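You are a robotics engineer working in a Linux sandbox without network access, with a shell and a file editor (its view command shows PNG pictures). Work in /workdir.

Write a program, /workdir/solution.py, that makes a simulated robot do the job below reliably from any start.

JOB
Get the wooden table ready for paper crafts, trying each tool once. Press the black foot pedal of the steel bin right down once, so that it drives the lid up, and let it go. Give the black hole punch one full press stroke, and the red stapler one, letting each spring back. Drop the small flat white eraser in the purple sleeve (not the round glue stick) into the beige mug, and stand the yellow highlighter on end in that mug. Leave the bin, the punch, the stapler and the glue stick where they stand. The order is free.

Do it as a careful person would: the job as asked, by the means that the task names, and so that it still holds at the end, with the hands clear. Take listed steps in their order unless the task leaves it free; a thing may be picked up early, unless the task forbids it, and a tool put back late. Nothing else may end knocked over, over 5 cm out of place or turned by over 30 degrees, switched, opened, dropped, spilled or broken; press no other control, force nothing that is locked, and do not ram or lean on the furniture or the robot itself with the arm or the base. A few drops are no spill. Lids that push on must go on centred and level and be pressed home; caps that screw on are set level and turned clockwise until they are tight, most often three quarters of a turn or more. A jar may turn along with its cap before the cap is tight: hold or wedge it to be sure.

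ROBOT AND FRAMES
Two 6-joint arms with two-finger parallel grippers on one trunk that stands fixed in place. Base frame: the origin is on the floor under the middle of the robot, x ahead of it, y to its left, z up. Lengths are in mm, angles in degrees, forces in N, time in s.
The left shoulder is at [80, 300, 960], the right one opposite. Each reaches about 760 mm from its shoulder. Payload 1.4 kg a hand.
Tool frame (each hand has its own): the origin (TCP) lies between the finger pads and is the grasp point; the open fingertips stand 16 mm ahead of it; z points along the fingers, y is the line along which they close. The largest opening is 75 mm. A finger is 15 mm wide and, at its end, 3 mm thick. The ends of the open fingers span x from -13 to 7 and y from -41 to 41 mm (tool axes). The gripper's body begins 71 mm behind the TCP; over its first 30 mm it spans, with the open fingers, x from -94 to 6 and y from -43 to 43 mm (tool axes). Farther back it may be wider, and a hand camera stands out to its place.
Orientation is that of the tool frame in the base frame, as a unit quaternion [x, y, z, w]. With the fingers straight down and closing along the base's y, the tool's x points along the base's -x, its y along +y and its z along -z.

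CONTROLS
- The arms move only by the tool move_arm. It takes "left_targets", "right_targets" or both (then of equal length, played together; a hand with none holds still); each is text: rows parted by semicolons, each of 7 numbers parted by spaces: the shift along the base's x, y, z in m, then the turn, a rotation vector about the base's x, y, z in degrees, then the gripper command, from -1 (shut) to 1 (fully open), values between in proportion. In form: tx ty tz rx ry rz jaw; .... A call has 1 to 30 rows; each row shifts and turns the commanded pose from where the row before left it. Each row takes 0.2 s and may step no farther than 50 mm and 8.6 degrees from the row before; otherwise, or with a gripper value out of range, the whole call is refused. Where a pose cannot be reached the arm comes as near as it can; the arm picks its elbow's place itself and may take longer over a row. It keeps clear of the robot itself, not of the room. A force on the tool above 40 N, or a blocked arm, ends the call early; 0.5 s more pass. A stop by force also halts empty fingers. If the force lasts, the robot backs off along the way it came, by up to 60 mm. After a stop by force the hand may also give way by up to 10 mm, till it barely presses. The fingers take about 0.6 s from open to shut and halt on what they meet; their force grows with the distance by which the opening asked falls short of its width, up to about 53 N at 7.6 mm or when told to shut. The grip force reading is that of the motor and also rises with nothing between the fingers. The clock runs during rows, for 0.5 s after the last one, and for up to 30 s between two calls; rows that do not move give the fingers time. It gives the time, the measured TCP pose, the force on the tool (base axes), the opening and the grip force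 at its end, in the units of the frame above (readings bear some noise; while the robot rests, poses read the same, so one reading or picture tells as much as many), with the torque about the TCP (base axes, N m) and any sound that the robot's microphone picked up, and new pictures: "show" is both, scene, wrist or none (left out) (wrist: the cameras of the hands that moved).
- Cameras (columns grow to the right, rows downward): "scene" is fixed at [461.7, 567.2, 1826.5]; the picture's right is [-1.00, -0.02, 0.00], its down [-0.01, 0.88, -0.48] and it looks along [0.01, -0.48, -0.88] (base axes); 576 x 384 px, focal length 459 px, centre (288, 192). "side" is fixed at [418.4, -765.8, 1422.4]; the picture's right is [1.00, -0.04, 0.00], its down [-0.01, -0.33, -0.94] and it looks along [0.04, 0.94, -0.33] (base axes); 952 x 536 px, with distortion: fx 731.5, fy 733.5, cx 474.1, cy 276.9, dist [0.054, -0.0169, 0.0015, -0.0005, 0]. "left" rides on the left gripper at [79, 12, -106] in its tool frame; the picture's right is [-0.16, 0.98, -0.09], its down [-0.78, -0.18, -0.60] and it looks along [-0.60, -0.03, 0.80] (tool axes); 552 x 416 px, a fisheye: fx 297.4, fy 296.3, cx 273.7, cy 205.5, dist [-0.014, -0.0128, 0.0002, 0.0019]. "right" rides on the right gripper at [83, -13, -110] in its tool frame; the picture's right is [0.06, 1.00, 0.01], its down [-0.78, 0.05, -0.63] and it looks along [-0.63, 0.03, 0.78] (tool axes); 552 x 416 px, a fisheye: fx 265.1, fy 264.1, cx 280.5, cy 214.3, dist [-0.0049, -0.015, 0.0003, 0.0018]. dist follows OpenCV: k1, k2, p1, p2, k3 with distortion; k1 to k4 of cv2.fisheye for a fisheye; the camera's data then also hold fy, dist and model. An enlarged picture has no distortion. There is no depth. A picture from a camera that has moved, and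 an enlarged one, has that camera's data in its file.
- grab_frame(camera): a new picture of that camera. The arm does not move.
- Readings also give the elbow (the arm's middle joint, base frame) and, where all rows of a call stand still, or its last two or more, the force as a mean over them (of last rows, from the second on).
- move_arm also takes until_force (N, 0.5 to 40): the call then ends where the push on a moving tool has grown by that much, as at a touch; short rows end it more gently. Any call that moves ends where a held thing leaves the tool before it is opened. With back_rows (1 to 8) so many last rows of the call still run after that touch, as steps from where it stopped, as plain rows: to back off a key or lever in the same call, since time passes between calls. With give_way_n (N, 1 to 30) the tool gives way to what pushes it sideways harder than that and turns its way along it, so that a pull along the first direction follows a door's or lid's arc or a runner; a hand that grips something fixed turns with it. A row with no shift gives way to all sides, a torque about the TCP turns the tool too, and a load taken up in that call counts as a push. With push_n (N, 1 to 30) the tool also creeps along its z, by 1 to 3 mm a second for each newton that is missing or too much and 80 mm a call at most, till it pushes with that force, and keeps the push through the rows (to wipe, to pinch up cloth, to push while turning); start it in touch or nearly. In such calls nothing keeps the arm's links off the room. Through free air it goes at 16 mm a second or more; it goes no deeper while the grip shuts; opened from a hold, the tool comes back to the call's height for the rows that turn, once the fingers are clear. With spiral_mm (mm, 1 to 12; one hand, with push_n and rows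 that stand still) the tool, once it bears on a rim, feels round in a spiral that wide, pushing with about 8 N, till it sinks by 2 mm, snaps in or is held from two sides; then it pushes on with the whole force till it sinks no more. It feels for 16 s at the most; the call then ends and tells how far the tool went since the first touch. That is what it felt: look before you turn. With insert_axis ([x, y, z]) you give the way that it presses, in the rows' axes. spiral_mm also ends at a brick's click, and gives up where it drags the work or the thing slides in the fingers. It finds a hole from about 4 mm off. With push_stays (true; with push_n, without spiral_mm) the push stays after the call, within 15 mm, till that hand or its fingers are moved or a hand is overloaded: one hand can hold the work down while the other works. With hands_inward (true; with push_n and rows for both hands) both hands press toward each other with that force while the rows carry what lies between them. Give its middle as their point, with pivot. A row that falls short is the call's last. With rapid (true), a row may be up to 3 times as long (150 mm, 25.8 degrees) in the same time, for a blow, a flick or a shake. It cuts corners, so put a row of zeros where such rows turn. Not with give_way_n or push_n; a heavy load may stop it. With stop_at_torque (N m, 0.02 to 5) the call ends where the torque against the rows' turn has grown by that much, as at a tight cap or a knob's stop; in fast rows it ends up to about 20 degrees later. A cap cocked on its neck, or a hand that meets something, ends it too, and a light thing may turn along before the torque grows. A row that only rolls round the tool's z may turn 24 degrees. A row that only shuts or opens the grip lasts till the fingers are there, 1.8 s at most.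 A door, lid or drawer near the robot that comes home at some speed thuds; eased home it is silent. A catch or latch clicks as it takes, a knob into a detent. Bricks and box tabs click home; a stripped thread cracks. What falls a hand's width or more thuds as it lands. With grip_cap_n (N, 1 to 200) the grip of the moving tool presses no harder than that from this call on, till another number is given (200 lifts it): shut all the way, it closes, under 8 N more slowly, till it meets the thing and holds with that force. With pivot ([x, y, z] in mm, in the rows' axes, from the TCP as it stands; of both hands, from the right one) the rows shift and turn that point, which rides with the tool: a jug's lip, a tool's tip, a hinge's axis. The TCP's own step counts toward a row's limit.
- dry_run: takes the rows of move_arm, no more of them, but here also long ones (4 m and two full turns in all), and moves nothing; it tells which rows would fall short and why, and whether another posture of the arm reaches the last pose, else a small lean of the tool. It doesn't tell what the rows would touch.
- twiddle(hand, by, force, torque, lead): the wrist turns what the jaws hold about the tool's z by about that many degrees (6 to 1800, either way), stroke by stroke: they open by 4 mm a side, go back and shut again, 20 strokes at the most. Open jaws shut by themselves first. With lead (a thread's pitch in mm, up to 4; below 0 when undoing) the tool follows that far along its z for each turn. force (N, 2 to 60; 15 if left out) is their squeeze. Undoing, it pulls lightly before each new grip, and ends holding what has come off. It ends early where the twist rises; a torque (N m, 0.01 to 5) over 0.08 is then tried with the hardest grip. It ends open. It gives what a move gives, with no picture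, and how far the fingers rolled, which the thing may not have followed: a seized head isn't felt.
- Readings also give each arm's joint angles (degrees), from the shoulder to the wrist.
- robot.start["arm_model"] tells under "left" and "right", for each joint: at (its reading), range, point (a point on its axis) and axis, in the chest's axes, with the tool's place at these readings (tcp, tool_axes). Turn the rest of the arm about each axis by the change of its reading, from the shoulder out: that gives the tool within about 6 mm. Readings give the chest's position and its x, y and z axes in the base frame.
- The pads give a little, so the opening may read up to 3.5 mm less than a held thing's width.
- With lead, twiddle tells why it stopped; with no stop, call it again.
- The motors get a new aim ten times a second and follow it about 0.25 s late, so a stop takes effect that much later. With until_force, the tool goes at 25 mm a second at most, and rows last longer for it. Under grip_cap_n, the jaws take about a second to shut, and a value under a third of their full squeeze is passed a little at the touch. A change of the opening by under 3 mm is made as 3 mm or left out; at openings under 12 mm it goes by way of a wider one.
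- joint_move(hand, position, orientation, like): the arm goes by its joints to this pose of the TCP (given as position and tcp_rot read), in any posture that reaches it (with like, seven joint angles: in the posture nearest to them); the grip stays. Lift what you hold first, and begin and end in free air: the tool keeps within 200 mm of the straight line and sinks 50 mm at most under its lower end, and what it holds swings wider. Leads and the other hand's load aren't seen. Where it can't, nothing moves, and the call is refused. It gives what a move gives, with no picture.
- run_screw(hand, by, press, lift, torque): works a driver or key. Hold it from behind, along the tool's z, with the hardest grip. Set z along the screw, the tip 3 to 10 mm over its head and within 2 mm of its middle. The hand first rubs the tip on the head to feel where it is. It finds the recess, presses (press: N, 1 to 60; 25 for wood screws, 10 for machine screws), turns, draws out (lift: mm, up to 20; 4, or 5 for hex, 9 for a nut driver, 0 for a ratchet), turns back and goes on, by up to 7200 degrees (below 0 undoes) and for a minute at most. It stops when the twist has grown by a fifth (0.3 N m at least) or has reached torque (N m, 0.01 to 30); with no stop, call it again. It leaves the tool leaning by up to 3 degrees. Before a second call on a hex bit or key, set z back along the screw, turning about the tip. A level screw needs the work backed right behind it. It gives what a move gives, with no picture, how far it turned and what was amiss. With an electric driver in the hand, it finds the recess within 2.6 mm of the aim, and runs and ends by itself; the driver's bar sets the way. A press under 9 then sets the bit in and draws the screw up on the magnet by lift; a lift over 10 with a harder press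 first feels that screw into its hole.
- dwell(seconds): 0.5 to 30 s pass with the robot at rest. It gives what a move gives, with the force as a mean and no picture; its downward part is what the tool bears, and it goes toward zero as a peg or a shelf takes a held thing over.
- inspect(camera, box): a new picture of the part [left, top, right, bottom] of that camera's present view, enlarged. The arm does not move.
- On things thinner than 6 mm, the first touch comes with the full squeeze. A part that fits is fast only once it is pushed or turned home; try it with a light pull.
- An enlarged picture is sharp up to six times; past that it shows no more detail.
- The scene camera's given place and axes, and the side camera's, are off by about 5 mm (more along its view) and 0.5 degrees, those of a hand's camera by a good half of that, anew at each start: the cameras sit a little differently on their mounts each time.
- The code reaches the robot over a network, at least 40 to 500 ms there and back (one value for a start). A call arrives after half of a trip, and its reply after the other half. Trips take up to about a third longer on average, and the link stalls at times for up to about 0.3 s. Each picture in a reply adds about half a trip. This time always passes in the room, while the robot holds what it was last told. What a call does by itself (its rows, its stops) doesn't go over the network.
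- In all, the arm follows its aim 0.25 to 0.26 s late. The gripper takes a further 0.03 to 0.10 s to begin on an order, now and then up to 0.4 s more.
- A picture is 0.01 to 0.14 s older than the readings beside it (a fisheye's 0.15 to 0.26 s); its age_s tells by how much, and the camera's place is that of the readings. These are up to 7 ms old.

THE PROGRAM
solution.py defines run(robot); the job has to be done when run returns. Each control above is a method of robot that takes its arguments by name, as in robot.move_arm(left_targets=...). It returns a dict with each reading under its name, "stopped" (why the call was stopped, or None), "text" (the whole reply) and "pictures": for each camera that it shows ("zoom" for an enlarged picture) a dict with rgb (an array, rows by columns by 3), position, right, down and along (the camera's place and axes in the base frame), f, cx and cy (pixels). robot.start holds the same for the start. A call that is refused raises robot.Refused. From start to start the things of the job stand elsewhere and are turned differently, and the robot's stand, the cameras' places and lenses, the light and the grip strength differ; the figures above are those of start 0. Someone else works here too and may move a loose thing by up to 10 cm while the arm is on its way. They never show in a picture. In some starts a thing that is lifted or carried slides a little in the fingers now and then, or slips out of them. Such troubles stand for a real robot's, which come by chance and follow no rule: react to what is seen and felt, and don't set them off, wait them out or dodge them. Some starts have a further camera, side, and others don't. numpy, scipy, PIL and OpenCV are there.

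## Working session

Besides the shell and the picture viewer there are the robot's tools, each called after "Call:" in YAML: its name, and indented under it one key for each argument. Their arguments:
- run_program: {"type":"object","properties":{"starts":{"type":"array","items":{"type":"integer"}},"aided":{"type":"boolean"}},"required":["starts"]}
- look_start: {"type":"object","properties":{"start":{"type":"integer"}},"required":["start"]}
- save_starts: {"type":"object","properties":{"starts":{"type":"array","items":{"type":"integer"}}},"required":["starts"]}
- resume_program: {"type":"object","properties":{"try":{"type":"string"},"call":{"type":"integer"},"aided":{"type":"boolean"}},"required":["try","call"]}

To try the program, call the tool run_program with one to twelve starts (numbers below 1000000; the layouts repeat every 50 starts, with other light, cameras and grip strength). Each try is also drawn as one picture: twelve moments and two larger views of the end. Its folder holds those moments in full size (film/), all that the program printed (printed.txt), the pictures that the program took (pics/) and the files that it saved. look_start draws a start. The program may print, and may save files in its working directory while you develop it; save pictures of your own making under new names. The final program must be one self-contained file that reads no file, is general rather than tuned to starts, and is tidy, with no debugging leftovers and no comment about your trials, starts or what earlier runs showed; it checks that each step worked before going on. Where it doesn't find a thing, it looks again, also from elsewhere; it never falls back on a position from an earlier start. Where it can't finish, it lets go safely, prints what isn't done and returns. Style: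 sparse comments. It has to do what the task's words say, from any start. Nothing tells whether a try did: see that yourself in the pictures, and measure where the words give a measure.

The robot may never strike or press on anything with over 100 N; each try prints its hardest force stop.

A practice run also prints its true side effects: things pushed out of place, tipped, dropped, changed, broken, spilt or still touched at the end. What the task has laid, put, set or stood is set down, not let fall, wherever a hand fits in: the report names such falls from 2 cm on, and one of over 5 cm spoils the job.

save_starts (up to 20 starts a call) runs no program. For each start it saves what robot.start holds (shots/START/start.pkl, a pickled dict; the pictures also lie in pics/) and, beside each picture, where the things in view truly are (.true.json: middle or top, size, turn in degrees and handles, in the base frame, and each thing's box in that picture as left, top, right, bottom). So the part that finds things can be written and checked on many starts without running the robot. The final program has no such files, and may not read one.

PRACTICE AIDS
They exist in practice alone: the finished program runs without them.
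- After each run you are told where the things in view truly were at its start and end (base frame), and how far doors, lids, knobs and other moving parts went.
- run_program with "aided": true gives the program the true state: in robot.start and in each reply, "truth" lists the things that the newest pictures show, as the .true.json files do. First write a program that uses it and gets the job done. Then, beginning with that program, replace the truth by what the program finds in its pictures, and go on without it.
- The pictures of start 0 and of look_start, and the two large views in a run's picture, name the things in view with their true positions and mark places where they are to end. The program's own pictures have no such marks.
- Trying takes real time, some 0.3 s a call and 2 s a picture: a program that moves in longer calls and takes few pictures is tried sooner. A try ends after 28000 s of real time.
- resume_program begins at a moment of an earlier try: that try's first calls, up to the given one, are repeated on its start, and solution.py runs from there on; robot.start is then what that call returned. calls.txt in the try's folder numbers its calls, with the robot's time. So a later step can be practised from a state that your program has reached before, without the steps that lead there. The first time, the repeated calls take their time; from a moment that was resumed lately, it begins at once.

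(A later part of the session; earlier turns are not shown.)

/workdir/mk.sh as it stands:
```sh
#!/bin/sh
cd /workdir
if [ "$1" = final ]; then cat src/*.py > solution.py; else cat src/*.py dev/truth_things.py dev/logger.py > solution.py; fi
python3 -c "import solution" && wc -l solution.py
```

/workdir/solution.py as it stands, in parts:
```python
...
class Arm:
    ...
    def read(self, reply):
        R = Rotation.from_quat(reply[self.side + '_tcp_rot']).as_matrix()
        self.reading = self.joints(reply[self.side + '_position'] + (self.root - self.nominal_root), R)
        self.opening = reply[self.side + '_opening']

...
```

```bash
cd /workdir && cat src/10_head.py src/30_arm.py
```

```text
"""Press the pedal, the punch and the stapler, and put the eraser and the highlighter into the mug.

Outlines of simple solid models are matched to all pictures in one least-squares fit, which gives the
things' places, the table's height and the errors of the cameras and joints together. Units: mm, rad, N.
"""
import itertools
from collections import namedtuple

import cv2
import numpy as np
from scipy.linalg import block_diag
from scipy.spatial import ConvexHull
from scipy.spatial.transform import Rotation

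UP = np.array([0., 0., 1.])
DEG = np.pi / 180


class Trouble(Exception):
    """A step did not work."""


def turn(axis, angle):
    angle = np.asarray(angle, float)
    i, j = (axis + 1) % 3, (axis + 2) % 3
    R = np.zeros(angle.shape + (3, 3))
    R[..., axis, axis] = 1
    R[..., i, i] = R[..., j, j] = np.cos(angle)
    R[..., j, i] = np.sin(angle)
    R[..., i, j] = -np.sin(angle)
    return R


def angle_between(A, B):
    return np.arccos(np.clip(((A * B).sum((-1, -2)) - 1) / 2, -1, 1))


def length(v):
    return np.sqrt(np.square(v).sum(-1))


def unit(v):
    return v / (length(v)[..., None] + 1e-12)


def grid(*axes):
    return np.stack(np.meshgrid(*axes, indexing='ij'), -1).reshape(-1, len(axes)).astype(float)


def disc_grid(radius, step):
    axis = step * np.arange(-int(radius / step), int(radius / step) + 1)
    points = grid(axis, axis)
    return points[length(points) <= radius]


class Block(namedtuple('Block', 'x y yaw a b corner top wall bottom', defaults=[0, 0])):
    """An upright prism with rounded corners, or a tube if it has a wall."""

    def footprint(self):
        return self._replace(top=1e4, wall=0, bottom=0)

    def gap(self, points):
        dx, dy = points[..., 0] - self.x, points[..., 1] - self.y
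        u = np.abs(dx * np.cos(self.yaw) + dy * np.sin(self.yaw)) - self.a + self.corner
        v = np.abs(dy * np.cos(self.yaw) - dx * np.sin(self.yaw)) - self.b + self.corner
        side = corner_distance(u, v) - self.corner
        if self.wall:
            side = np.maximum(side, -side - self.wall)
        return corner_distance(side, np.maximum(points[..., 2] - self.top, self.bottom - points[..., 2]))


def corner_distance(u, v):
    return np.sqrt(np.maximum(u, 0) ** 2 + np.maximum(v, 0) ** 2) + np.minimum(np.maximum(u, v), 0)


# Arms. The joints are azimuth, shoulder, elbow, and the wrist's pitch, yaw and roll.

UPPER_ARM, FOREARM, WRIST = 264., np.array([245., 0., 60.]), 74.
WRIST_IN_TOOL = np.array([-44., 0., -166.3])
TOOL_AXES = turn(1, np.pi / 2)
TIP = np.array([0., 0., 16.])
WIDEST, FINGER_WIDTH = 75, 13
STIFFNESS = np.array([80., 80., 80., 10., 10., 10.]) * 1000
LOWEST = np.array([-140, -60, 22, -88, -88, -118]) * DEG
HIGHEST = np.array([140, 118, 175, 88, 88, 118]) * DEG
PARKED = np.array([0, -35, 120, 55, 0, 0]) * DEG
TRUNK = [Block(0, 0, 0, 130, 410, 0, 910), Block(-60, 0, 0, 60, 60, 60, 2000)]

# The hand as balls (x, y, z, radius) in the tool frame; a finger's y counts from its pad.
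FINGER = np.array([(-1, 2, 11, 5), (0, 3, 1, 7), (-11, 3, 0, 7), (-2, 5, -12, 9), (-20, 4, -12, 9), (-3, 8, -25, 11),
                   (-18, 7, -25, 10), (-33, 6, -26, 10), (-5, 13, -39, 14), (-26, 12, -39, 13), (-45, 9, -40, 12),
                   (-7, 18, -55, 17), (-32, 17, -55, 16), (-57, 14, -55, 15), (-80, 12, -68, 14)], float)
PALM = np.r_[grid((-10, -44, -78), (-28, 0, 28), [-76], [17]), grid([-44], [0], (-95, -130, -165), [33])]
NOTHING = np.zeros((0, 4))


class Arm:
    """Poses and joint angles are true ones: what is read, plus the offsets that the pictures reveal."""

    def __init__(self, robot, side):
        self.robot, self.side = robot, side
        self.root = self.nominal_root = np.array([60., 300. if side == 'left' else -300., 960.])
        self.offsets = np.zeros(6)
        self.load, self.stopped = NOTHING, False
        self.read(robot.start)
        self.command, self.jaws = self.reading, self.opening
        p, R = self.pose(self.reading)
        self.camera = (robot.start['pictures'][side]['position'] - p) @ R
        self.bracket = np.array([(*self.camera + [7, 0, -9] + t * ([-20, 0, -125] - self.camera), radius)
                                 for t, radius in ((0, 17), (.25, 10), (.5, 10), (.75, 10))])

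    @property
    def q(self):
        return self.reading + self.offsets

    @property
    def aim(self):
        return self.command + self.offsets

    def links(self, q):
        A = turn(2, q[..., 0])
        shoulder = self.root + 20 * A[..., 0]
        elbow = shoulder + UPPER_ARM * (A @ turn(1, q[..., 1]))[..., 2]
        B = A @ turn(1, q[..., 1] + q[..., 2] - np.pi / 2)
        knuckle = elbow + B @ FOREARM
        C = B @ turn(1, q[..., 3])
        wrist = knuckle + WRIST * C[..., 0]
        R = C @ turn(2, q[..., 4]) @ turn(0, q[..., 5]) @ TOOL_AXES
        return wrist - R @ WRIST_IN_TOOL, R, [wrist + 65 * C[..., 2], *np.linspace(knuckle, elbow, 5)]

    def pose(self, q):
        return self.links(q)[:2]

    def joints(self, p, R):
        wrist = p + R @ WRIST_IN_TOOL - self.root
        azimuth = np.arctan2(wrist[..., 1], wrist[..., 0])
        M = turn(2, -azimuth) @ R @ TOOL_AXES.T
        pitch = np.arctan2(-M[..., 2, 0], M[..., 0, 0])
        yaw = np.arcsin(np.clip(M[..., 1, 0], -1, 1))
        roll = np.arctan2(-M[..., 1, 2], M[..., 1, 1])
        r = length(wrist[..., :2]) - 20 - WRIST * np.cos(pitch)
        z = wrist[..., 2] + WRIST * np.sin(pitch)
        fore = length(FOREARM)
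        bend = np.arccos(np.clip((r * r + z * z - UPPER_ARM ** 2 - fore ** 2) / (2 * UPPER_ARM * fore), -1, 1))
        shoulder = np.arctan2(r, z) - np.arctan2(fore * np.sin(bend), UPPER_ARM + fore * np.cos(bend))
        elbow = bend + np.arctan2(FOREARM[2], FOREARM[0])
        return np.stack([azimuth, shoulder, elbow, pitch - shoulder - elbow + np.pi / 2, yaw, roll], -1)

    def strained(self, q, force):
        """The aim at which the joints' springs press the fingertips with this force."""
        here, beside = (p + R @ TIP for p, R in (self.pose(q[..., None, :] + d * np.eye(6)) for d in (0, 1e-4)))
        return q + (beside - here) / 1e-4 @ force / STIFFNESS

    def slack(self, q):
        return np.minimum(q - self.offsets - LOWEST, HIGHEST + self.offsets - q).min(-1) / DEG

    def orientations(self, point):
        azimuth = np.arctan2(point[1] - self.root[1], point[0] - self.root[0])
        pitch, yaw, roll = grid(range(0, 101, 5), range(-60, 61, 10), range(-120, 121, 15)).T * DEG
        return turn(2, azimuth) @ turn(1, pitch) @ turn(2, yaw) @ turn(0, roll) @ TOOL_AXES

    def balls(self, q, opening, load=NOTHING):
        finger = FINGER + [0, opening / 2, 0, 0]
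        hand = np.r_[finger, finger * [1, -1, 1, 1], PALM, self.bracket, load]
        p, R, forearm = self.links(q)
        centres = np.concatenate([p[..., None, :] + hand[:, :3] @ R.swapaxes(-1, -2), np.stack(forearm, -2)], -2)
        return centres, np.r_[hand[:, 3], [48] * len(forearm)]

    def room(self, q, blocks, opening, load=NOTHING, touched=()):
        """The least gap to the blocks; toward the fingertips, less of a gap to the touched ones is enough."""
        centres, radii = self.balls(q, opening, load)
        grace = np.maximum(20 - length(centres - centres[..., :1, :]) / 6, 0)
        grace[..., len(FINGER):2 * len(FINGER)] = grace[..., :len(FINGER)]
        gaps = np.full(centres.shape[:-1], np.inf)
        for block, extra in [(block, 0) for block in blocks] + [(block, grace) for block in touched]:
            gaps = np.minimum(gaps, block.gap(centres) + extra)
        return (gaps - radii).min(-1)

    def awkwardness(self, ways, blocks, opening, load=NOTHING, touched=()):
        """A cost for each way (stations by ways by joints), infinite where it is out of reach or too tight."""
        slack = self.slack(ways).min(0)
        cost = 2 * np.maximum(10 - slack, 0) + 3 * np.abs(ways[-1, :, 4:]).sum(1)
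        cost[slack < 2] = np.inf
        able = np.isfinite(cost)
        if able.any():
            room = self.room(ways[:, able], blocks, opening, load, touched).min(0)
            cost[able] += np.where(room > -4, np.maximum(20 - room, 0) ** 2 / 4 + 40 * np.maximum(2 - room, 0), np.inf)
        return cost

    def read(self, reply):
        R = Rotation.from_quat(reply[self.side + '_tcp_rot']).as_matrix()
        self.reading = self.joints(reply[self.side + '_position'] + (self.root - self.nominal_root), R)
        self.opening = reply[self.side + '_opening']

    def rest(self, seconds):
        self.read(self.robot.dwell(seconds=seconds))

    def follow(self, *stations, step=40, **options):
        """Moves the aim through these joint angles, by at most so many mm a row."""
        commands = [self.command]
        for station in stations:
            way = np.linspace(commands[-1], station - self.offsets, 600)
            p, R = self.pose(way)
            effort = np.maximum(length(np.diff(p, axis=0)) / step, angle_between(R[1:], R[:-1]) / (step * .19 * DEG))
            effort = np.r_[0, np.cumsum(effort + 1e-9)]
            commands += list(way[np.searchsorted(effort, np.linspace(0, effort[-1], int(effort[-1]) + 2)[1:])])
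        p, R = self.pose(np.array(commands))
        turns = Rotation.from_matrix(R[1:] @ R[:-1].swapaxes(1, 2)).as_rotvec() / DEG
        rows = [' '.join(f'{v:.6f}' for v in (*shift / 1000, *twist, min(2 * self.jaws / WIDEST - 1, 1)))
                for shift, twist in zip(np.diff(p, axis=0), turns)]
        for first in range(0, len(rows), 30):
            reply = self.robot.move_arm(**{self.side + '_targets': '; '.join(rows[first:first + 30])}, **options)
            self.read(reply)
            self.command = self.reading if reply['stopped'] else commands[min(first + 30, len(rows))]
            if reply['stopped']:
                self.get_clear()
                raise Trouble(f'the {self.side} arm {reply["stopped"]}')

    def get_clear(self):
        """Rises after a stop and finds its aim again: the lags on the way up and on the way down cancel."""
        if self.stopped:
            return
        self.stopped, lags = True, []
        try:
            for rise in (70, -20):
                self.shift(rise * UP)
                lags.append(self.command - self.reading)
            self.command = self.command - np.mean(lags, 0)
        finally:
            self.stopped = False

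    def shift(self, by, step=15):
        p, R = self.pose(self.aim)
        stations = self.joints(np.linspace(p, p + by, int(length(by) / (.9 * step)) + 2)[1:], R)
        self.follow(*np.clip(stations, LOWEST + self.offsets, HIGHEST + self.offsets), step=step)

    def slide_to(self, goal, step=15):
        """Goes straight to the goal, making up for the present lag behind the aim."""
        self.shift(goal - self.pose(self.q)[0], step)

    def sink_to(self, goal, most=10):
        """Goes to a goal below, and aims up to so much deeper while the tool stays above it."""
        self.slide_to(goal, 10)
        for _ in range(3):
            miss = goal - self.pose(self.q)[0]
            miss = np.clip(miss, [-4, -4, -most], [4, 4, 0])
            if length(miss) < 1.5:
                break
            most += miss[2]
            self.shift(miss, 6)

    def grip(self, opening, **options):
        self.jaws = opening
        self.follow(self.aim, self.aim, **options)

    def travel(self, goal, blocks):
        """Goes through free air, by way of two more postures if the direct way is too tight."""
        ends, opening, random = np.array([self.aim, goal]), max(self.jaws, self.opening), np.random.default_rng(0)
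        places, rooms = self.pose(ends)[0], self.room(ends, blocks, opening, self.load)

        def free(a, b, margin):
            way = np.linspace(a, b, 36)
            needed = (rooms - 2 + length(self.pose(way)[0][..., None, :] - places) / 8).min(-1)
            return (self.room(way, blocks, opening, self.load) >= np.minimum(needed, margin)).all(0)

        def exits(end, margin):
            drawn_in, onward = (PARKED - end) * [0, 1, 1, 1, .5, 0], ends.mean(0) - end
            steps = random.uniform(size=(200, 2)) @ [drawn_in, onward] + random.normal(0, .25, (200, 6))
            q = end + np.linspace(0, 1, 200)[:, None] ** .7 * steps
            return q[(self.slack(q) >= min(2, self.slack(end))) & free(end, q, margin)]

        if free(*ends, 25):
            return self.follow(goal)
        for margin in (25, 12, 5):
            routes = np.array(list(itertools.product(ends[:1], exits(ends[0], margin), exits(goal, margin), [goal])))
            spans = length(np.diff(routes, axis=1)) + length(np.diff(self.pose(routes)[0], axis=1)) / 150
            thinned = (np.linspace(0, 1, 1200) ** 2 * (len(routes) - 1)).astype(int)
            for batch in np.split(routes[np.argsort(spans.sum(1))[thinned]], 20):
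                usable = batch[free(batch[:, 1], batch[:, 2], margin)]
                if len(usable):
                    return self.follow(*usable[0, 1:])
        raise Trouble(f'the {self.side} arm has no free way')
```

```bash
cd /workdir && ./mk.sh final && awk 'length>120' solution.py | wc -l && wc -l solution.py && python3 -m pyflakes solution.py; python3 -c "import ast;ast.parse(open('solution.py').read())" && cp solution.py /tmp/final_v2.py && cat src/20_shapes.py src/40_view.py
```

```text
1473 solution.py
0
1473 solution.py
# Shapes: the origin lies on the table; x points to the handle, the pedal or the free end.

def slab(x0, x1, half, z0, z1, corner=0.):
    arc = np.linspace(0, np.pi / 2, min(10, int(corner / 3) + 1))
    rim = np.c_[(x1 - x0) / 2 - corner * (1 - np.cos(arc)), half - corner * (1 - np.sin(arc))]
    return np.array([((x0 + x1) / 2 + i * x, j * y, z) for x, y in rim for i, j, z in grid((-1, 1), (-1, 1), (z0, z1))])


def drum(radius, z0, z1):
    return slab(-radius, radius, radius, z0, z1, radius)


def rod(x0, x1, radius, height):
    return drum(radius, x0, x1)[:, ::-1] + height * UP


def mirrored(*corners):
    return np.r_[corners, np.multiply(corners, [1, -1, 1])]


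class Part:
    """A convex piece of one colour."""

    def __init__(self, colour, corners, wall=0):
        self.colour, self.corners, self.wall = colour, corners, wall
        self.planes = np.unique(ConvexHull(corners).equations.round(4), axis=0)
        self.middle, self.half = (corners.min(0) + corners.max(0)) / 2, np.ptp(corners, axis=0) / 2
        self.rounding = (self.half[:2].sum() - np.abs(corners - self.middle)[:, :2].sum(1).max()) / (2 - 2 ** .5)


class Shape:
    """The first part is the one that must be seen; the spots are patches of colour to search for."""

    def __init__(self, name, spots, *parts, size_error=.01, faintest=.6):
        self.name, self.spots, self.parts, self.size_error, self.faintest = name, spots, parts, size_error, faintest
        self.radius = max(length(part.corners[:, :2]).max() for part in parts)


Spot = namedtuple('Spot', 'colour x z width ring slim', defaults=[0, False])
Size = namedtuple('Size', 'length width height')

ERASER, HIGHLIGHTER, MUG, STAPLER, PUNCH, BIN = 'eraser', 'highlighter', 'mug', 'stapler', 'hole punch', 'bin'
GLUE, NAPKINS = 'glue stick', 'napkin holder'
MUG_RIM, MUG_FLOOR = 100, 5
SIZES = {ERASER: Size(62, 22, 12), HIGHLIGHTER: Size(122, 17, 17)}
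SHAPES = [
    Shape(STAPLER, [Spot('red', 0, 46, 50)],
          Part('red', mirrored((67, 9, 44.5), (67, 9, 55.5), (60, 17, 47), (58, 16, 55), (50, 8, 60.5), (10, 18, 52),
                               (10, 10, 59), (-30, 10, 52.5), (-66, 17, 28), (-68, 17, 37), (-71, 8, 41),
                               (-71, 10, 25))),
          Part('dark', slab(-74.5, 73.5, 18, 1, 7, 10)), Part('dark', slab(-68, -40, 11.5, 9, 25)), size_error=.04),
    Shape(HIGHLIGHTER, [Spot('yellow', 4, 9, 42, slim=True)],
          Part('yellow', rod(-52, 60, 8.5, 8.5)), Part('pale', rod(-61, -52, 7.9, 8.5))),
    Shape(ERASER, [Spot('purple', -11, 7, 20)],
          Part('purple', slab(-28, 7, 11, 0, 11.8)), Part('cream', slab(7, 30.5, 10.6, 0, 11.3)),
          Part(None, slab(-32, -28, 12.5, -1.5, 13))),
    Shape(ERASER, [Spot('purple', -11, 7, 20)],
          Part('purple', slab(-28, 7, 5.9, 0, 22)), Part('cream', slab(7, 30.5, 5.6, .4, 21.6)),
          Part(None, slab(-32, -28, 7.4, -1.5, 23))),
    Shape(MUG, [Spot('pale', 0, MUG_RIM, 40)],
          Part('pale', drum(49.5, MUG_RIM, MUG_RIM + 1), wall=5), Part('cream', drum(50, 3, MUG_RIM), wall=5),
          Part('cream', slab(75.5, 86, 4.5, 30, 78)), Part('cream', slab(50, 77, 4.5, 78, 85)),
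          Part('cream', slab(50, 77, 4.5, 24, 30))),
    Shape(BIN, [Spot('dark', 0, 12, 9, 124), Spot('dark', 152, 42, 28)],
          Part('dark', slab(126, 174, 46, 35, 44, 12)), Part('dark', drum(124.5, 0, 24)),
          Part(None, drum(122, 24, 375)), Part(None, slab(110, 146, 35, 345, 370)), faintest=.44),
    Shape(PUNCH, [Spot('dark', 0, 32, 55)],
          Part('dark', mirrored((44, 48, 62.5), (43, 48.5, 69), (21.5, 51, 62.5), (-5, 50.5, 53), (-32, 48.5, 36.5),
                                (-30.5, 49, 35))),
          Part('dark', slab(-49, 48.5, 53, 1, 15, 8)), Part('dark', slab(-40.5, -10, 47.5, 15, 35)), size_error=.04),
    Shape(GLUE, [Spot('purple', 0, 78, 20)],
          Part('purple', drum(12, 61, 97)), Part('cream', drum(12.5, 0, 58)), size_error=.05),
    Shape(GLUE, [Spot('purple', 30, 12, 20)],
          Part('purple', rod(12, 48, 12, 12.5)), Part('cream', rod(-49, 10, 12.5, 12.5)), size_error=.05),
    Shape(NAPKINS, [Spot('pale', 0, 90, 70)], Part('pale', slab(-80, 80, 27, 0, 178, 9)), size_error=.05),
]
OPEN_FINGER = np.array([(7.2, 37.5, 14.2), (7.2, 38.7, 14.2), (-6.1, 37.5, 14.2),
                        (7.2, 37.5, -30), (7.2, 50.3, -30), (-37.6, 37.5, -30)])
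OPEN_FINGERS = Shape('fingers', [Spot('dark', 0, 0, 0)],
                     Part('dark', OPEN_FINGER), Part('dark', OPEN_FINGER * [1, -1, 1]))


def shape_of(name):
    return next(shape for shape in SHAPES if shape.name == name)


# Pictures.

COLOURS = ['red', 'purple', 'yellow', 'dark', 'cream', 'pale', 'dusky']
CIRCLE = turn(2, np.arange(0, 360, 20) * DEG)[:, 0]
Outline = namedtuple('Outline', 'points normals colours parts')


def colour_maps(rgb):
    """How much of each colour a pixel has, scaled so that a thing stands out from the wood by 1 or more."""
    r, g, b = np.moveaxis(cv2.GaussianBlur(rgb.astype(np.float32), (0, 0), .7), 2, 0)
    light = np.maximum(np.maximum(r, g), b) + 40
    return np.vstack([np.clip(((r - g - .7 * abs(g - b)) / light - .12) / .16, 0, 3),
                      np.clip((np.minimum(b - g, 2.5 * (r - g)) / light - .02) / .16, 0, 3),
                      np.clip((g - b - abs(r - g)) / (light + 100) / .09, 0, 3),
                      -np.log(np.maximum(r + abs(r - b), 25) + 30) / .27,
                      (np.log(g + 30) + 20 * (g - .6 * r - .4 * b) / (g + 50)) / .55,
                      (2 * b - r) / (light + 20) / .12,
                      (np.log(.6 * b + .4 * r + 15) - 1.2 * np.log(g + 15)) / .24])


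def sample(image, pixels):
    return cv2.remap(image, pixels.astype(np.float32), None, cv2.INTER_LINEAR, borderValue=np.nan)


def axes_across(ray):
    first = unit(np.cross(ray, [.001, .002, 1]))
    return np.array([first, np.cross(unit(ray), first)])


def pierces(part, eye, points, beyond, grown):
    """Whether the rays from the eye to the points, lengthened by the factor beyond, meet the part."""
    rate = (points - eye) @ part.planes[:, :3].T + 1e-9
    crossing = (grown - part.planes[:, :3] @ eye - part.planes[:, 3]) / rate
    return np.where(rate < 0, crossing, 0).max(1) < np.where(rate > 0, crossing, beyond).min(1)


class View:
    """A picture with its camera. Pictures from one place share a station."""

    def __init__(self, picture, station):
        self.station = station
        self.maps = colour_maps(picture['rgb'])
        self.height, self.width = picture['rgb'].shape[:2]
        self.focal = np.array([picture['f'], picture.get('fy', picture['f'])])
        self.centre = np.array([picture['cx'], picture['cy']]) - .5
        self.fisheye, self.dist = picture.get('model') == 'fisheye', picture.get('dist', np.zeros(5))
        self.eye = np.array(picture['position'], float)
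        self.axes = Rotation.from_matrix(np.c_[picture['right'], picture['down'], picture['along']]).as_matrix()
        self.blind = np.full((self.height, self.width), np.nan, np.float32)
        self.blind[2:-2, 2:-2] = 0
        if self.fisheye:
            rows, columns = np.indices(self.blind.shape)
            self.blind[np.hypot(columns - self.centre[0], rows - self.centre[1]) > .99 * self.focal[0]] = np.nan

    def project(self, points):
        x, y, z = np.moveaxis((points - self.eye) @ self.axes, -1, 0)
        if self.fisheye:
            r = np.hypot(x, y) + 1e-9
            angle = np.arctan2(r, z)
            gain = angle / r * np.polyval([*self.dist[::-1], 1], np.minimum(angle, 1.3) ** 2)
            return np.stack([x * gain, y * gain], -1) * self.focal + self.centre
        k1, k2, p1, p2, k3 = self.dist
        x, y = x / np.maximum(z, 20), y / np.maximum(z, 20)
        r = np.minimum(x * x + y * y, 1.5)
        gain = np.polyval([k3, k2, k1, 1], r) + 2 * (p1 * y + p2 * x)
        return np.stack([x * gain + p2 * r, y * gain + p1 * r], -1) * self.focal + self.centre

    def grain(self, point):
        """A pixel's width at this point."""
        return length(point - self.eye) / self.focal[0]

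    def blot(self, mask, loop):
        cv2.fillPoly(mask, [np.clip(self.project(loop), -1e4, 1e4).round().astype(np.int32)], np.nan)

    def hide_balls(self, centres, radii):
        for centre, radius in zip(centres, radii):
            ray = centre - self.eye
            if ray @ self.axes[:, 2] > radius + 25:
                self.blot(self.blind, centre + (radius + 4 + length(ray) / 70) * CIRCLE[:, :2] @ axes_across(ray))

    def rim(self, corners, spacing):
        """Points along the outline of a convex body as seen from here, and their outward normals."""
        middle, rays = corners.mean(0), corners - self.eye
        ahead = middle - self.eye
        flat = rays @ axes_across(ahead).T / np.maximum(rays @ ahead / (ahead @ ahead), .05)[:, None]
        loop = cv2.convexHull(flat.astype(np.float32), returnPoints=False).ravel()
        loop = np.r_[loop, loop[0]]
        way = np.r_[0, np.cumsum(length(np.diff(flat[loop], axis=0)))]
        share, side = np.modf(np.interp(np.arange(spacing / 2, way[-1], spacing), way, np.arange(len(way))))
        start, end = corners[loop[side.astype(int)]], corners[loop[side.astype(int) + 1]]
        points = start + share[:, None] * (end - start)
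        normals = unit(np.cross(end - start, points - self.eye))
        return points, normals * np.sign(((points - middle) * normals).sum(1))[:, None]

    def outline(self, shape, origin, axes, spacing=4):
        """The rims of a shape's parts, less what other parts hide or continue in the same colour."""
        inverse = np.linalg.inv(axes).T
        eye, pieces = (self.eye - origin) @ inverse, []
        for number, part in enumerate(shape.parts):
            if not part.colour:
                continue
            points, normals = self.rim(origin + part.corners @ axes.T, spacing)
            shown = np.ones(len(points), bool)
            for other in shape.parts:
                if other is not part and other.colour == part.colour:
                    shown &= ~pierces(other, eye, (points + 1.5 * normals - origin) @ inverse, 9, 0)
                elif other is not part:
                    shown &= ~pierces(other, eye, (points - origin) @ inverse, 1, -1)
            count = shown.sum()
            pieces.append((points[shown], normals[shown], np.full(count, COLOURS.index(part.colour)),
                           np.full(count, number)))
        return Outline(*map(np.concatenate, zip(*pieces)))

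    def colour(self, colours, pixels, blind):
        return sample(self.maps, pixels + np.multiply.outer(colours, [0, self.height])) + sample(blind, pixels)

    def contrast(self, outline, blind, width, shifts=np.zeros((1, 2))):
        """For each shift in pixels and each point of the outline: 1 at a clear edge, 0 at none, NaN if unseen."""
        if not len(outline.points):
            return np.zeros((len(shifts), 0))
        width = max(width, 1.6 * self.grain(outline.points[0]))
        pixels = (self.project(outline.points + d * outline.normals) for d in (-width, width))
        inner, outer = (self.colour(outline.colours, side + shifts[:, None], blind) for side in pixels)
        return np.clip(inner - outer, -.3, 1)

    def slide(self, outline, blind, reach, width):
        """The evidence for the outline where it fits best within reach, and the shift in pixels to there."""
        if not len(outline.points):
            return 0., np.zeros(2)
        grain = self.grain(outline.points[0])
        shifts = disc_grid(reach, max(width, 1.2 * grain))
        evidence = np.nansum(self.contrast(outline, blind, width, shifts / grain) - .35, 1)
        best = np.argmax(evidence - .15 * np.abs(evidence) * (length(shifts) / reach) ** 2)
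        return evidence[best], shifts[best] / grain

    def edges(self, outline, blind, shift, reach):
        """How far outside each point the picture's edge lies, and how strong it is."""
        grain = self.grain(outline.points[0])
        step = max(grain, 1) / 4
        across = np.arange(-int(2 * reach / step) - 5, int(2 * reach / step) + 6) * step
        pixels = self.project(outline.points + across[:, None, None] * outline.normals) + shift
        profile = self.colour(outline.colours, pixels, blind)
        fall = np.nan_to_num(profile[:-10] - profile[10:]) * np.exp(-(across[5:-5, None] / reach) ** 2 / 4)
        peak = np.maximum(fall - .7 * fall.max(0), 0) + 1e-9
        return across[5:-5] @ peak / peak.sum(0), np.clip(fall.max(0), 0, 1) * np.isfinite(profile[len(across) // 2])

    def displaced(self, points, shift):
        """The points, moved across their rays so that they show so many pixels farther."""
        across = axes_across(points.mean(0) - self.eye)
        slopes = self.project(points[:, None] + across) - self.project(points)[:, None]
        return points + (shift @ np.linalg.inv(slopes)) @ across
python3.13: No module named pyflakes
```

```bash
cd /workdir && cat src/50_scene.py
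```

```text
# What is known of the table and the things on it.

WORK_AREA = np.stack(np.meshgrid(np.arange(-150., 1150, 4), np.arange(-1100., 1100, 4), indexing='ij'), -1)
JOINT_ERROR = np.array([.4, .5, .5, 2.2, 2, 2]) * DEG
IN_SHADE = {ERASER: COLOURS.index('dusky'), HIGHLIGHTER: COLOURS.index('yellow')}
Sighting = namedtuple('Sighting', 'view thing points planes weights noise')


def mount_error(shift, degrees):
    return np.diag([shift, shift, 2.2 * shift] + [degrees * DEG] * 3)


def arm_error(arm):
    """The errors of the joints and the root, which nearly cancel at the TCP in the resting posture."""
    p = arm.pose(arm.reading + np.eye(7, 6) * JOINT_ERROR)[0]
    return np.block([[np.diag(JOINT_ERROR), np.zeros((6, 3))], [(p[6] - p[:6]).T, 2.5 * np.eye(3)]])


def twisted(p, R, twist):
    return p + R @ twist[:3], R @ cv2.Rodrigues(twist[3:])[0]


def grade(contrast):
    """What share of an outline shows, and how well that share matches."""
    shown = np.isfinite(contrast).sum()
    return shown / max(len(contrast), 20), np.nansum(contrast) / max(shown, 1)


class Thing:
    """A shape with its place: x, y, yaw and scale."""

    def __init__(self, shape, place):
        self.shape, self.place, self.columns = shape, np.array(place, float), None

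    def frame(self, table):
        return np.r_[self.place[:2], table], turn(2, self.place[2]) * self.place[3]

    def point(self, table, x=0., z=0.):
        origin, axes = self.frame(table)
        return origin + axes @ [x, 0, z]

    def corners(self, table):
        origin, axes = self.frame(table)
        return [origin + part.corners @ axes.T for part in self.shape.parts]

    def blocks(self, table):
        yaw, scale = self.place[2:]
        return [Block(*self.point(table, part.middle[0])[:2], yaw, *scale * part.half[:2], scale * part.rounding,
                      table + scale * part.corners[:, 2].max(), part.wall, table + scale * part.corners[:, 2].min())
                for part in self.shape.parts]


class Fingers(Thing):
    """The open fingers, in the tool frame."""

    def __init__(self):
        super().__init__(OPEN_FINGERS, [0, 0, 0, 1])

    def frame(self, table):
        return np.zeros(3), np.eye(3)


class Scene:
    def __init__(self, arms):
        self.arms = arms
        self.state, self.prior, self.firmness, self.covariance = np.zeros(0), np.zeros(0), *np.zeros((2, 0, 0))
        self.table_column = self.unknown(np.diag([30]), 900)
        self.arm_columns = {arm: self.unknown(arm_error(arm)) for arm in arms}
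        self.mount_columns = {arm.side: self.unknown(mount_error(1.7, .25)) for arm in arms}
        self.mount_columns.update({camera: self.unknown(mount_error(3.5, .4)) for camera in ('scene', 'side')})
        self.things, self.views, self.sightings, self.on_table = {}, [], [], []

    @property
    def table(self):
        return self.state[0]

    def unknown(self, errors, guess=0.):
        guess, covariance = guess + np.zeros(len(errors)), errors @ errors.T
        self.state, self.prior = np.r_[self.state, guess], np.r_[self.prior, guess]
        self.firmness = block_diag(self.firmness, np.linalg.inv(covariance))
        self.covariance = block_diag(self.covariance, covariance)
        return np.arange(len(self.state) - len(errors), len(self.state))

    def table_block(self):
        return Block(0, 0, 0, 5000, 5000, 0, self.table)

    def blocks(self, but=None):
        return [block for name, thing in self.things.items() if name != but for block in thing.blocks(self.table)]

    def forget_views(self):
        for view in self.views:
            view.maps = view.blind = None
        self.views = []

    def add_view(self, camera, picture):
        arm = next((arm for arm in self.arms if arm.side == camera), None)
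        view = View(picture, (camera, *np.round(picture['position'] / 40)))
        view.arm, view.columns, view.mount = arm, self.mount_columns[camera], (view.eye, view.axes)
        if arm:
            p, R = arm.pose(arm.reading)
            view.reading, view.mount = arm.reading, ((view.eye + arm.root - arm.nominal_root - p) @ R, R.T @ view.axes)
            view.columns = np.r_[view.columns, self.unknown(mount_error(1, .15)), self.arm_columns[arm]]
            if arm.opening > WIDEST - 1:
                self.calibrate(camera, picture, view.mount)
        self.place_camera(view)
        for arm in self.arms:
            view.hide_balls(*arm.balls(arm.q, arm.opening))
        self.views.append(view)
        return view

    def calibrate(self, camera, picture, mount):
        """Learns how a hand's camera sits on its mount from where the open fingers show."""
        view = View(picture, None)
        view.arm, view.columns, view.mount = None, self.mount_columns[camera], mount
        self.place_camera(view)
        self.fit([view], [Fingers()])
        view.maps = view.blind = None

    def place_camera(self, view):
        """Sets the camera's pose from the state, and its shift and turn for a change in each unknown."""
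        values = self.state[view.columns]
        if view.arm:
            p, R = view.arm.pose(view.reading + values[12:18] + 1e-5 * np.eye(7, 6))
            eye, axes = twisted(*view.mount, values[:6] + values[6:12])
            eyes, view.axes = p + R @ eye + values[18:] + view.arm.nominal_root - view.arm.root, R[-1] @ axes
            view.eye = eyes[-1]
            by_mount = block_diag(view.axes, view.axes)
            by_joints = np.c_[eyes[:6] - view.eye, Rotation.from_matrix(R[:6] @ R[-1].T).as_rotvec()].T / 1e-5
            view.slopes = np.c_[by_mount, by_mount, by_joints, np.eye(6, 3)]
        else:
            view.eye, view.axes = twisted(*view.mount, values)
            view.slopes = block_diag(view.axes, view.axes)

    def set_state(self, state):
        self.state = state
        for arm, columns in self.arm_columns.items():
            arm.offsets, arm.root = state[columns[:6]], arm.nominal_root + state[columns[6:]]
        for view in {*self.views, *(sighting.view for sighting in self.sightings)}:
            self.place_camera(view)
        for thing in {sighting.thing for sighting in self.sightings if sighting.thing.columns is not None}:
            thing.place = state[thing.columns]

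    def misfit(self, view, thing, points, normals):
        """The points' distances from planes through the eye, their slopes, and the unknowns these belong to."""
        rays, arms = points - view.eye, points - thing.point(self.table)
        by_table = normals @ (thing.point(1) - thing.point(0))
        slopes = np.c_[by_table, np.c_[-normals, np.cross(normals, rays)] @ view.slopes]
        columns = np.r_[self.table_column, view.columns]
        if thing.columns is not None:
            slopes = np.c_[slopes, normals[:, :2], np.cross(arms, normals)[:, 2], (arms * normals).sum(1)]
            columns = np.r_[columns, thing.columns]
        return (rays * normals).sum(1), slopes, columns

    def solve(self, patience):
        for outlier in patience:
            matrix, pull = self.firmness.copy(), self.firmness @ (self.prior - self.state)
            for view, thing, points, planes, weights, noise in self.sightings:
                origin, axes = thing.frame(self.table)
                misfit, slopes, columns = self.misfit(view, thing, origin + points @ axes.T, planes @ view.axes.T)
                weighted = slopes.T * weights / (noise ** 2 + (misfit / outlier) ** 2)
                matrix[np.ix_(columns, columns)] += weighted @ slopes
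                pull[columns] -= weighted @ misfit
            self.covariance = np.linalg.inv(matrix)
            self.set_state(self.state + self.covariance @ pull)

    def doubt(self, view, thing):
        """How far from where it is expected the thing may show in this view."""
        point = thing.point(self.table)
        _, slopes, columns = self.misfit(view, thing, np.array([point, point]), axes_across(point - view.eye))
        return min(45, 3 + 2.5 * np.sqrt(np.trace(slopes @ self.covariance[np.ix_(columns, columns)] @ slopes.T)))

    def mask(self, view, things):
        blind = view.blind.copy()
        for thing in things:
            for corners in thing.corners(self.table):
                points, normals = view.rim(corners, 6)
                view.blot(blind, points + 3 * normals)
        return blind

    def blind_to(self, view, thing):
        """The view's mask, with the things that stand before this one."""
        distance = length(thing.place[:2] - view.eye[:2])
        return self.mask(view, [other for name, other in self.things.items()
                                if name != thing.shape.name and length(other.place[:2] - view.eye[:2]) < distance])

    def in_view(self, view, thing):
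        point = thing.point(self.table, z=thing.shape.spots[0].z)
        if thing.shape.name == MUG and unit(view.eye - point)[2] < .2:
            return False
        margin, pixel = thing.shape.radius / view.grain(point), view.project(point)
        return (pixel > -margin).all() and (pixel < [view.width + margin, view.height + margin]).all()

    def sight(self, view, thing, search):
        """Measures the thing's edges in this view, after a search nearby if asked."""
        self.sightings = [s for s in self.sightings if s.view is not view or s.thing is not thing]
        if not self.in_view(view, thing):
            return
        origin, axes = thing.frame(self.table)
        outline, blind, grain = view.outline(thing.shape, origin, axes), self.blind_to(view, thing), view.grain(origin)
        shift = view.slide(outline, blind, self.doubt(view, thing), 3)[1] if search else np.zeros(2)
        share, match = grade(view.contrast(outline, blind, 3, shift[None])[0])
        if share > .25 and match > .45:
            outward, strength = view.edges(outline, blind, shift, (2.5 if search else 1.2) + grain / 2)
            rays = unit(view.displaced(outline.points + outward[:, None] * outline.normals, shift) - view.eye)
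            planes = unit(outline.normals - rays * (rays * outline.normals).sum(1)[:, None]) @ view.axes
            weights = strength ** 2 * min(.25, 12 / (strength ** 2).sum())
            points = (outline.points - origin) @ np.linalg.inv(axes).T
            self.sightings.append(Sighting(view, thing, points, planes, weights, .6 + .4 * grain))

    def fit(self, views, things):
        for search, patience in ((True, (30, 6, 2)), (True, (6, 2)), (False, (2, 1.5))):
            for view, thing in itertools.product(views, things):
                self.sight(view, thing, search)
            self.solve(patience)

    def verdict(self, view, thing, reach=0):
        """Whether the view shows the thing in its place, or within reach of it: yes 1, no -1, can't tell 0."""
        if not self.in_view(view, thing):
            return 0
        outline, blind = view.outline(thing.shape, *thing.frame(self.table)), self.blind_to(view, thing)
        shift = view.slide(outline, blind, reach, 2)[1] if reach else np.zeros(2)
        contrast = view.contrast(outline, blind, 3, shift[None])[0]
        share, match = grade(contrast[outline.parts == 0])
        overall = grade(contrast)[1]
        there = share > .35 and match > thing.shape.faintest and overall > max(.5, 1.1 - match)
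        return int(there) - int(share > .6 and max(match, overall) < .4)

    def votes(self, name, reach=0):
        return sum(self.verdict(view, self.things[name], reach) for view in self.views)

    def mouth(self, view):
        """The view's mask for what shows through the mug's mouth."""
        outside = np.zeros_like(view.blind)
        view.blot(outside, self.things[MUG].point(self.table, z=MUG_RIM) + 43 * CIRCLE)
        return np.where(np.isnan(outside), view.blind, np.float32(np.nan))

    def shows_in_mug(self, view, name):
        colour = np.split(view.maps, len(COLOURS))[IN_SHADE[name]][np.isfinite(self.mouth(view))]
        grain = view.grain(self.things[MUG].point(self.table, z=MUG_RIM / 2))
        return len(colour) > 0 and (colour > np.median(colour) + .95).sum() * grain ** 2 > 60

    def on_mug_floor(self, view, name):
        """Where the thing lies or stands in the mug, as a block about the mug's middle."""
        floor, blind, fits = self.things[MUG].point(self.table, z=MUG_FLOOR), self.mouth(view), []
        half, faces = np.array(SIZES[name]) / 2, [*turn(1, [0, -90 * DEG, 90 * DEG]), turn(0, 90 * DEG)]
        for yaw, face in itertools.product(np.arange(0, 360, 10) * DEG, faces):
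            axes, (a, b, rise) = turn(2, yaw) @ face, abs(face) @ half
            outline = view.outline(shape_of(name), floor + rise * UP - half[2] * axes[:, 2], axes)
            outline.colours[outline.parts == 0] = IN_SHADE[name]
            evidence, shift = view.slide(outline, blind, 44 - a / 1.5, 2)
            ray = view.displaced(floor + rise * UP[None], shift)[0] - view.eye
            middle = view.eye + ray * (floor[2] + rise - view.eye[2]) / ray[2] - floor
            overhang = length(abs(middle @ turn(2, yaw))[:2] + [a, b]) - 46
            fits.append((evidence - 2 * max(overhang, 0), Block(*middle[:2], yaw, a, b, 0, MUG_RIM, 0, -MUG_RIM)))
        return max(fits)[1]

    def in_hand(self, arm, hold):
        """The hold that fits the views best, if the thing has swung or clearly slid between the fingers."""
        (p, R), size = arm.pose(arm.q), SIZES[hold.name]

        def outline(view, swing, slide, flip):
            changed = hold.changed(swing * DEG, slide)
            axes = R @ turn(1, -changed.angle) @ turn(2, flip * DEG)
            return view.outline(shape_of(hold.name), p + R @ changed.middle - size.height / 2 * axes[:, 2], axes)

        def fits(*change):
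            return [view.slide(outline(view, *change), view.blind, 3 if view.arm else 6, 2) for view in self.views]

        def match(shifts, *change):
            return sum(np.nansum(view.contrast(outline(view, *change), view.blind, 2, shift[None]) - .35)
                       for view, shift in zip(self.views, shifts))

        swing, slide, flip, slides = 0, 0, 0, grid(range(-96, 49, 3), (0, 180))
        for swings in (np.arange(-39, 40, 3), np.arange(-3, 3.1, 1.5)):
            swing = max(swing + swings, key=lambda s: sum(fit[0] for fit in fits(s, slide, flip)) - abs(s) / 10)
            shifts = [shift for _, shift in fits(swing, slide, flip)]
            slide, flip = max(slides, key=lambda s: match(shifts, swing, *s) - abs(s[0]) ** .5 / 2)
        return hold.changed(swing * DEG, slide if abs(slide) > 12 else 0)

    def places(self, shape, spot, count):
        """Where on the table the views agree best that this spot of colour lies."""
        points = np.dstack([WORK_AREA, np.full(WORK_AREA.shape[:2], self.table + spot.z)])
        span = np.arange(-int(spot.ring / 4 + spot.width), int(spot.ring / 4 + spot.width) + 1) * 4.
        off = (np.hypot(*np.meshgrid(span, span)) - spot.ring) / spot.width
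        kernels = [kernel / kernel.sum() for kernel in (np.exp(-off ** 2), np.exp(-off ** 2 / 4))]
        votes = np.zeros(points.shape[:2], np.float32)
        for view in self.views:
            blind = self.mask(view, [thing for name, thing in self.things.items() if name != shape.name])
            colour = view.colour(COLOURS.index(spot.colour), view.project(points), blind)
            layers = np.dstack([np.nan_to_num(colour), np.isfinite(colour)]).astype(np.float32)
            if spot.slim:
                broad = cv2.morphologyEx(np.nan_to_num(colour, nan=9), cv2.MORPH_OPEN, np.ones((11, 11)))
                layers[..., 0] = np.maximum(layers[..., 0] - broad, 0)
            inner, outer = (cv2.filter2D(layers, -1, kernel) for kernel in kernels)
            excess = np.maximum(inner[..., 0] - inner[..., 1] * outer[..., 0] / np.maximum(outer[..., 1], .01), 0)
            votes += excess / (excess + .5)
        votes[np.min([length(WORK_AREA - arm.root[:2]) for arm in self.arms], 0) > 1000] = 0
        for block in TRUNK + self.blocks(but=shape.name):
            votes[block.footprint().gap(points) < 10 + spot.ring] = 0
        peaks = np.flatnonzero((votes == cv2.dilate(votes, np.ones((15, 15)))) & (votes > .01))
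        return list(WORK_AREA.reshape(-1, 2)[peaks[np.argsort(-votes.flat[peaks])[:count]]])

    def guess(self, shape, spot, place):
        """The evidence for the shape with its spot near this place, and the thing turned as fits best."""
        unturned = Thing(shape, [*place, 0, 1])
        views = [(view, self.blind_to(view, unturned), 8 + spot.width / 4 + self.doubt(view, unturned))
                 for view in self.views if self.in_view(view, unturned)]

        def evidence(yaw, width):
            thing = Thing(shape, [*place - spot.x * turn(2, yaw)[:2, 0], yaw, 1])
            outlines = (view.outline(shape, *thing.frame(self.table), 7) for view, _, _ in views)
            return sum(max(view.slide(outline, blind, reach, width)[0], 0)
                       for outline, (view, blind, reach) in zip(outlines, views)), thing

        step = min(14 / shape.radius, 20 * DEG)
        coarse = sorted(np.arange(0, 2 * np.pi, step), key=lambda yaw: -evidence(yaw, 5)[0])[:4]
        return max((evidence(yaw + change * step, 3) for yaw in coarse for change in (-1 / 3, 0, 1 / 3)),
                   key=lambda pair: pair[0])

    def adopt(self, thing):
        """Fits a guessed thing to the views, and keeps it if it stands free and shows from two stations."""
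        thing.columns = self.unknown(np.diag([12, 12, .15, thing.shape.size_error]), thing.place)
        before = self.state, self.covariance, self.sightings
        self.fit(self.views, [thing])
        verdicts = [self.verdict(view, thing) for view in self.views]
        stations = {view.station for view, verdict in zip(self.views, verdicts) if verdict > 0}
        free = all(block.footprint().gap(thing.point(self.table)) > 5 for block in self.blocks(but=thing.shape.name))
        if free and len(stations) > 1 and sum(verdicts) > 0:
            self.things[thing.shape.name] = thing
            self.on_table += thing.corners(self.table)
            return True
        state, self.covariance, self.sightings = before
        self.set_state(state)
        return False

    def leads(self, name, count):
        """Shapes, spots and places to try for a thing, the likeliest first."""
        shapes = {spot: shape for shape in SHAPES if shape.name == name for spot in shape.spots}
        ranked = [(rank, shape, spot, place) for spot, shape in shapes.items()
                  for rank, place in enumerate(self.places(shape, spot, count))]
        return [lead[1:] for lead in sorted(ranked, key=lambda lead: lead[0])]

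    def find(self, name):
        for shape, spot, place in self.leads(name, 3):
            rivals = [other for other in SHAPES
                      if other is not shape and other.spots[0].colour == spot.colour == 'purple']
            guesses = [self.guess(shape, spot, place)] + [self.guess(other, other.spots[0], place) for other in rivals]
            thing = max(guesses, key=lambda pair: pair[0])[1]
            if thing.shape.name == name and self.adopt(thing):
                return True
        return False
```

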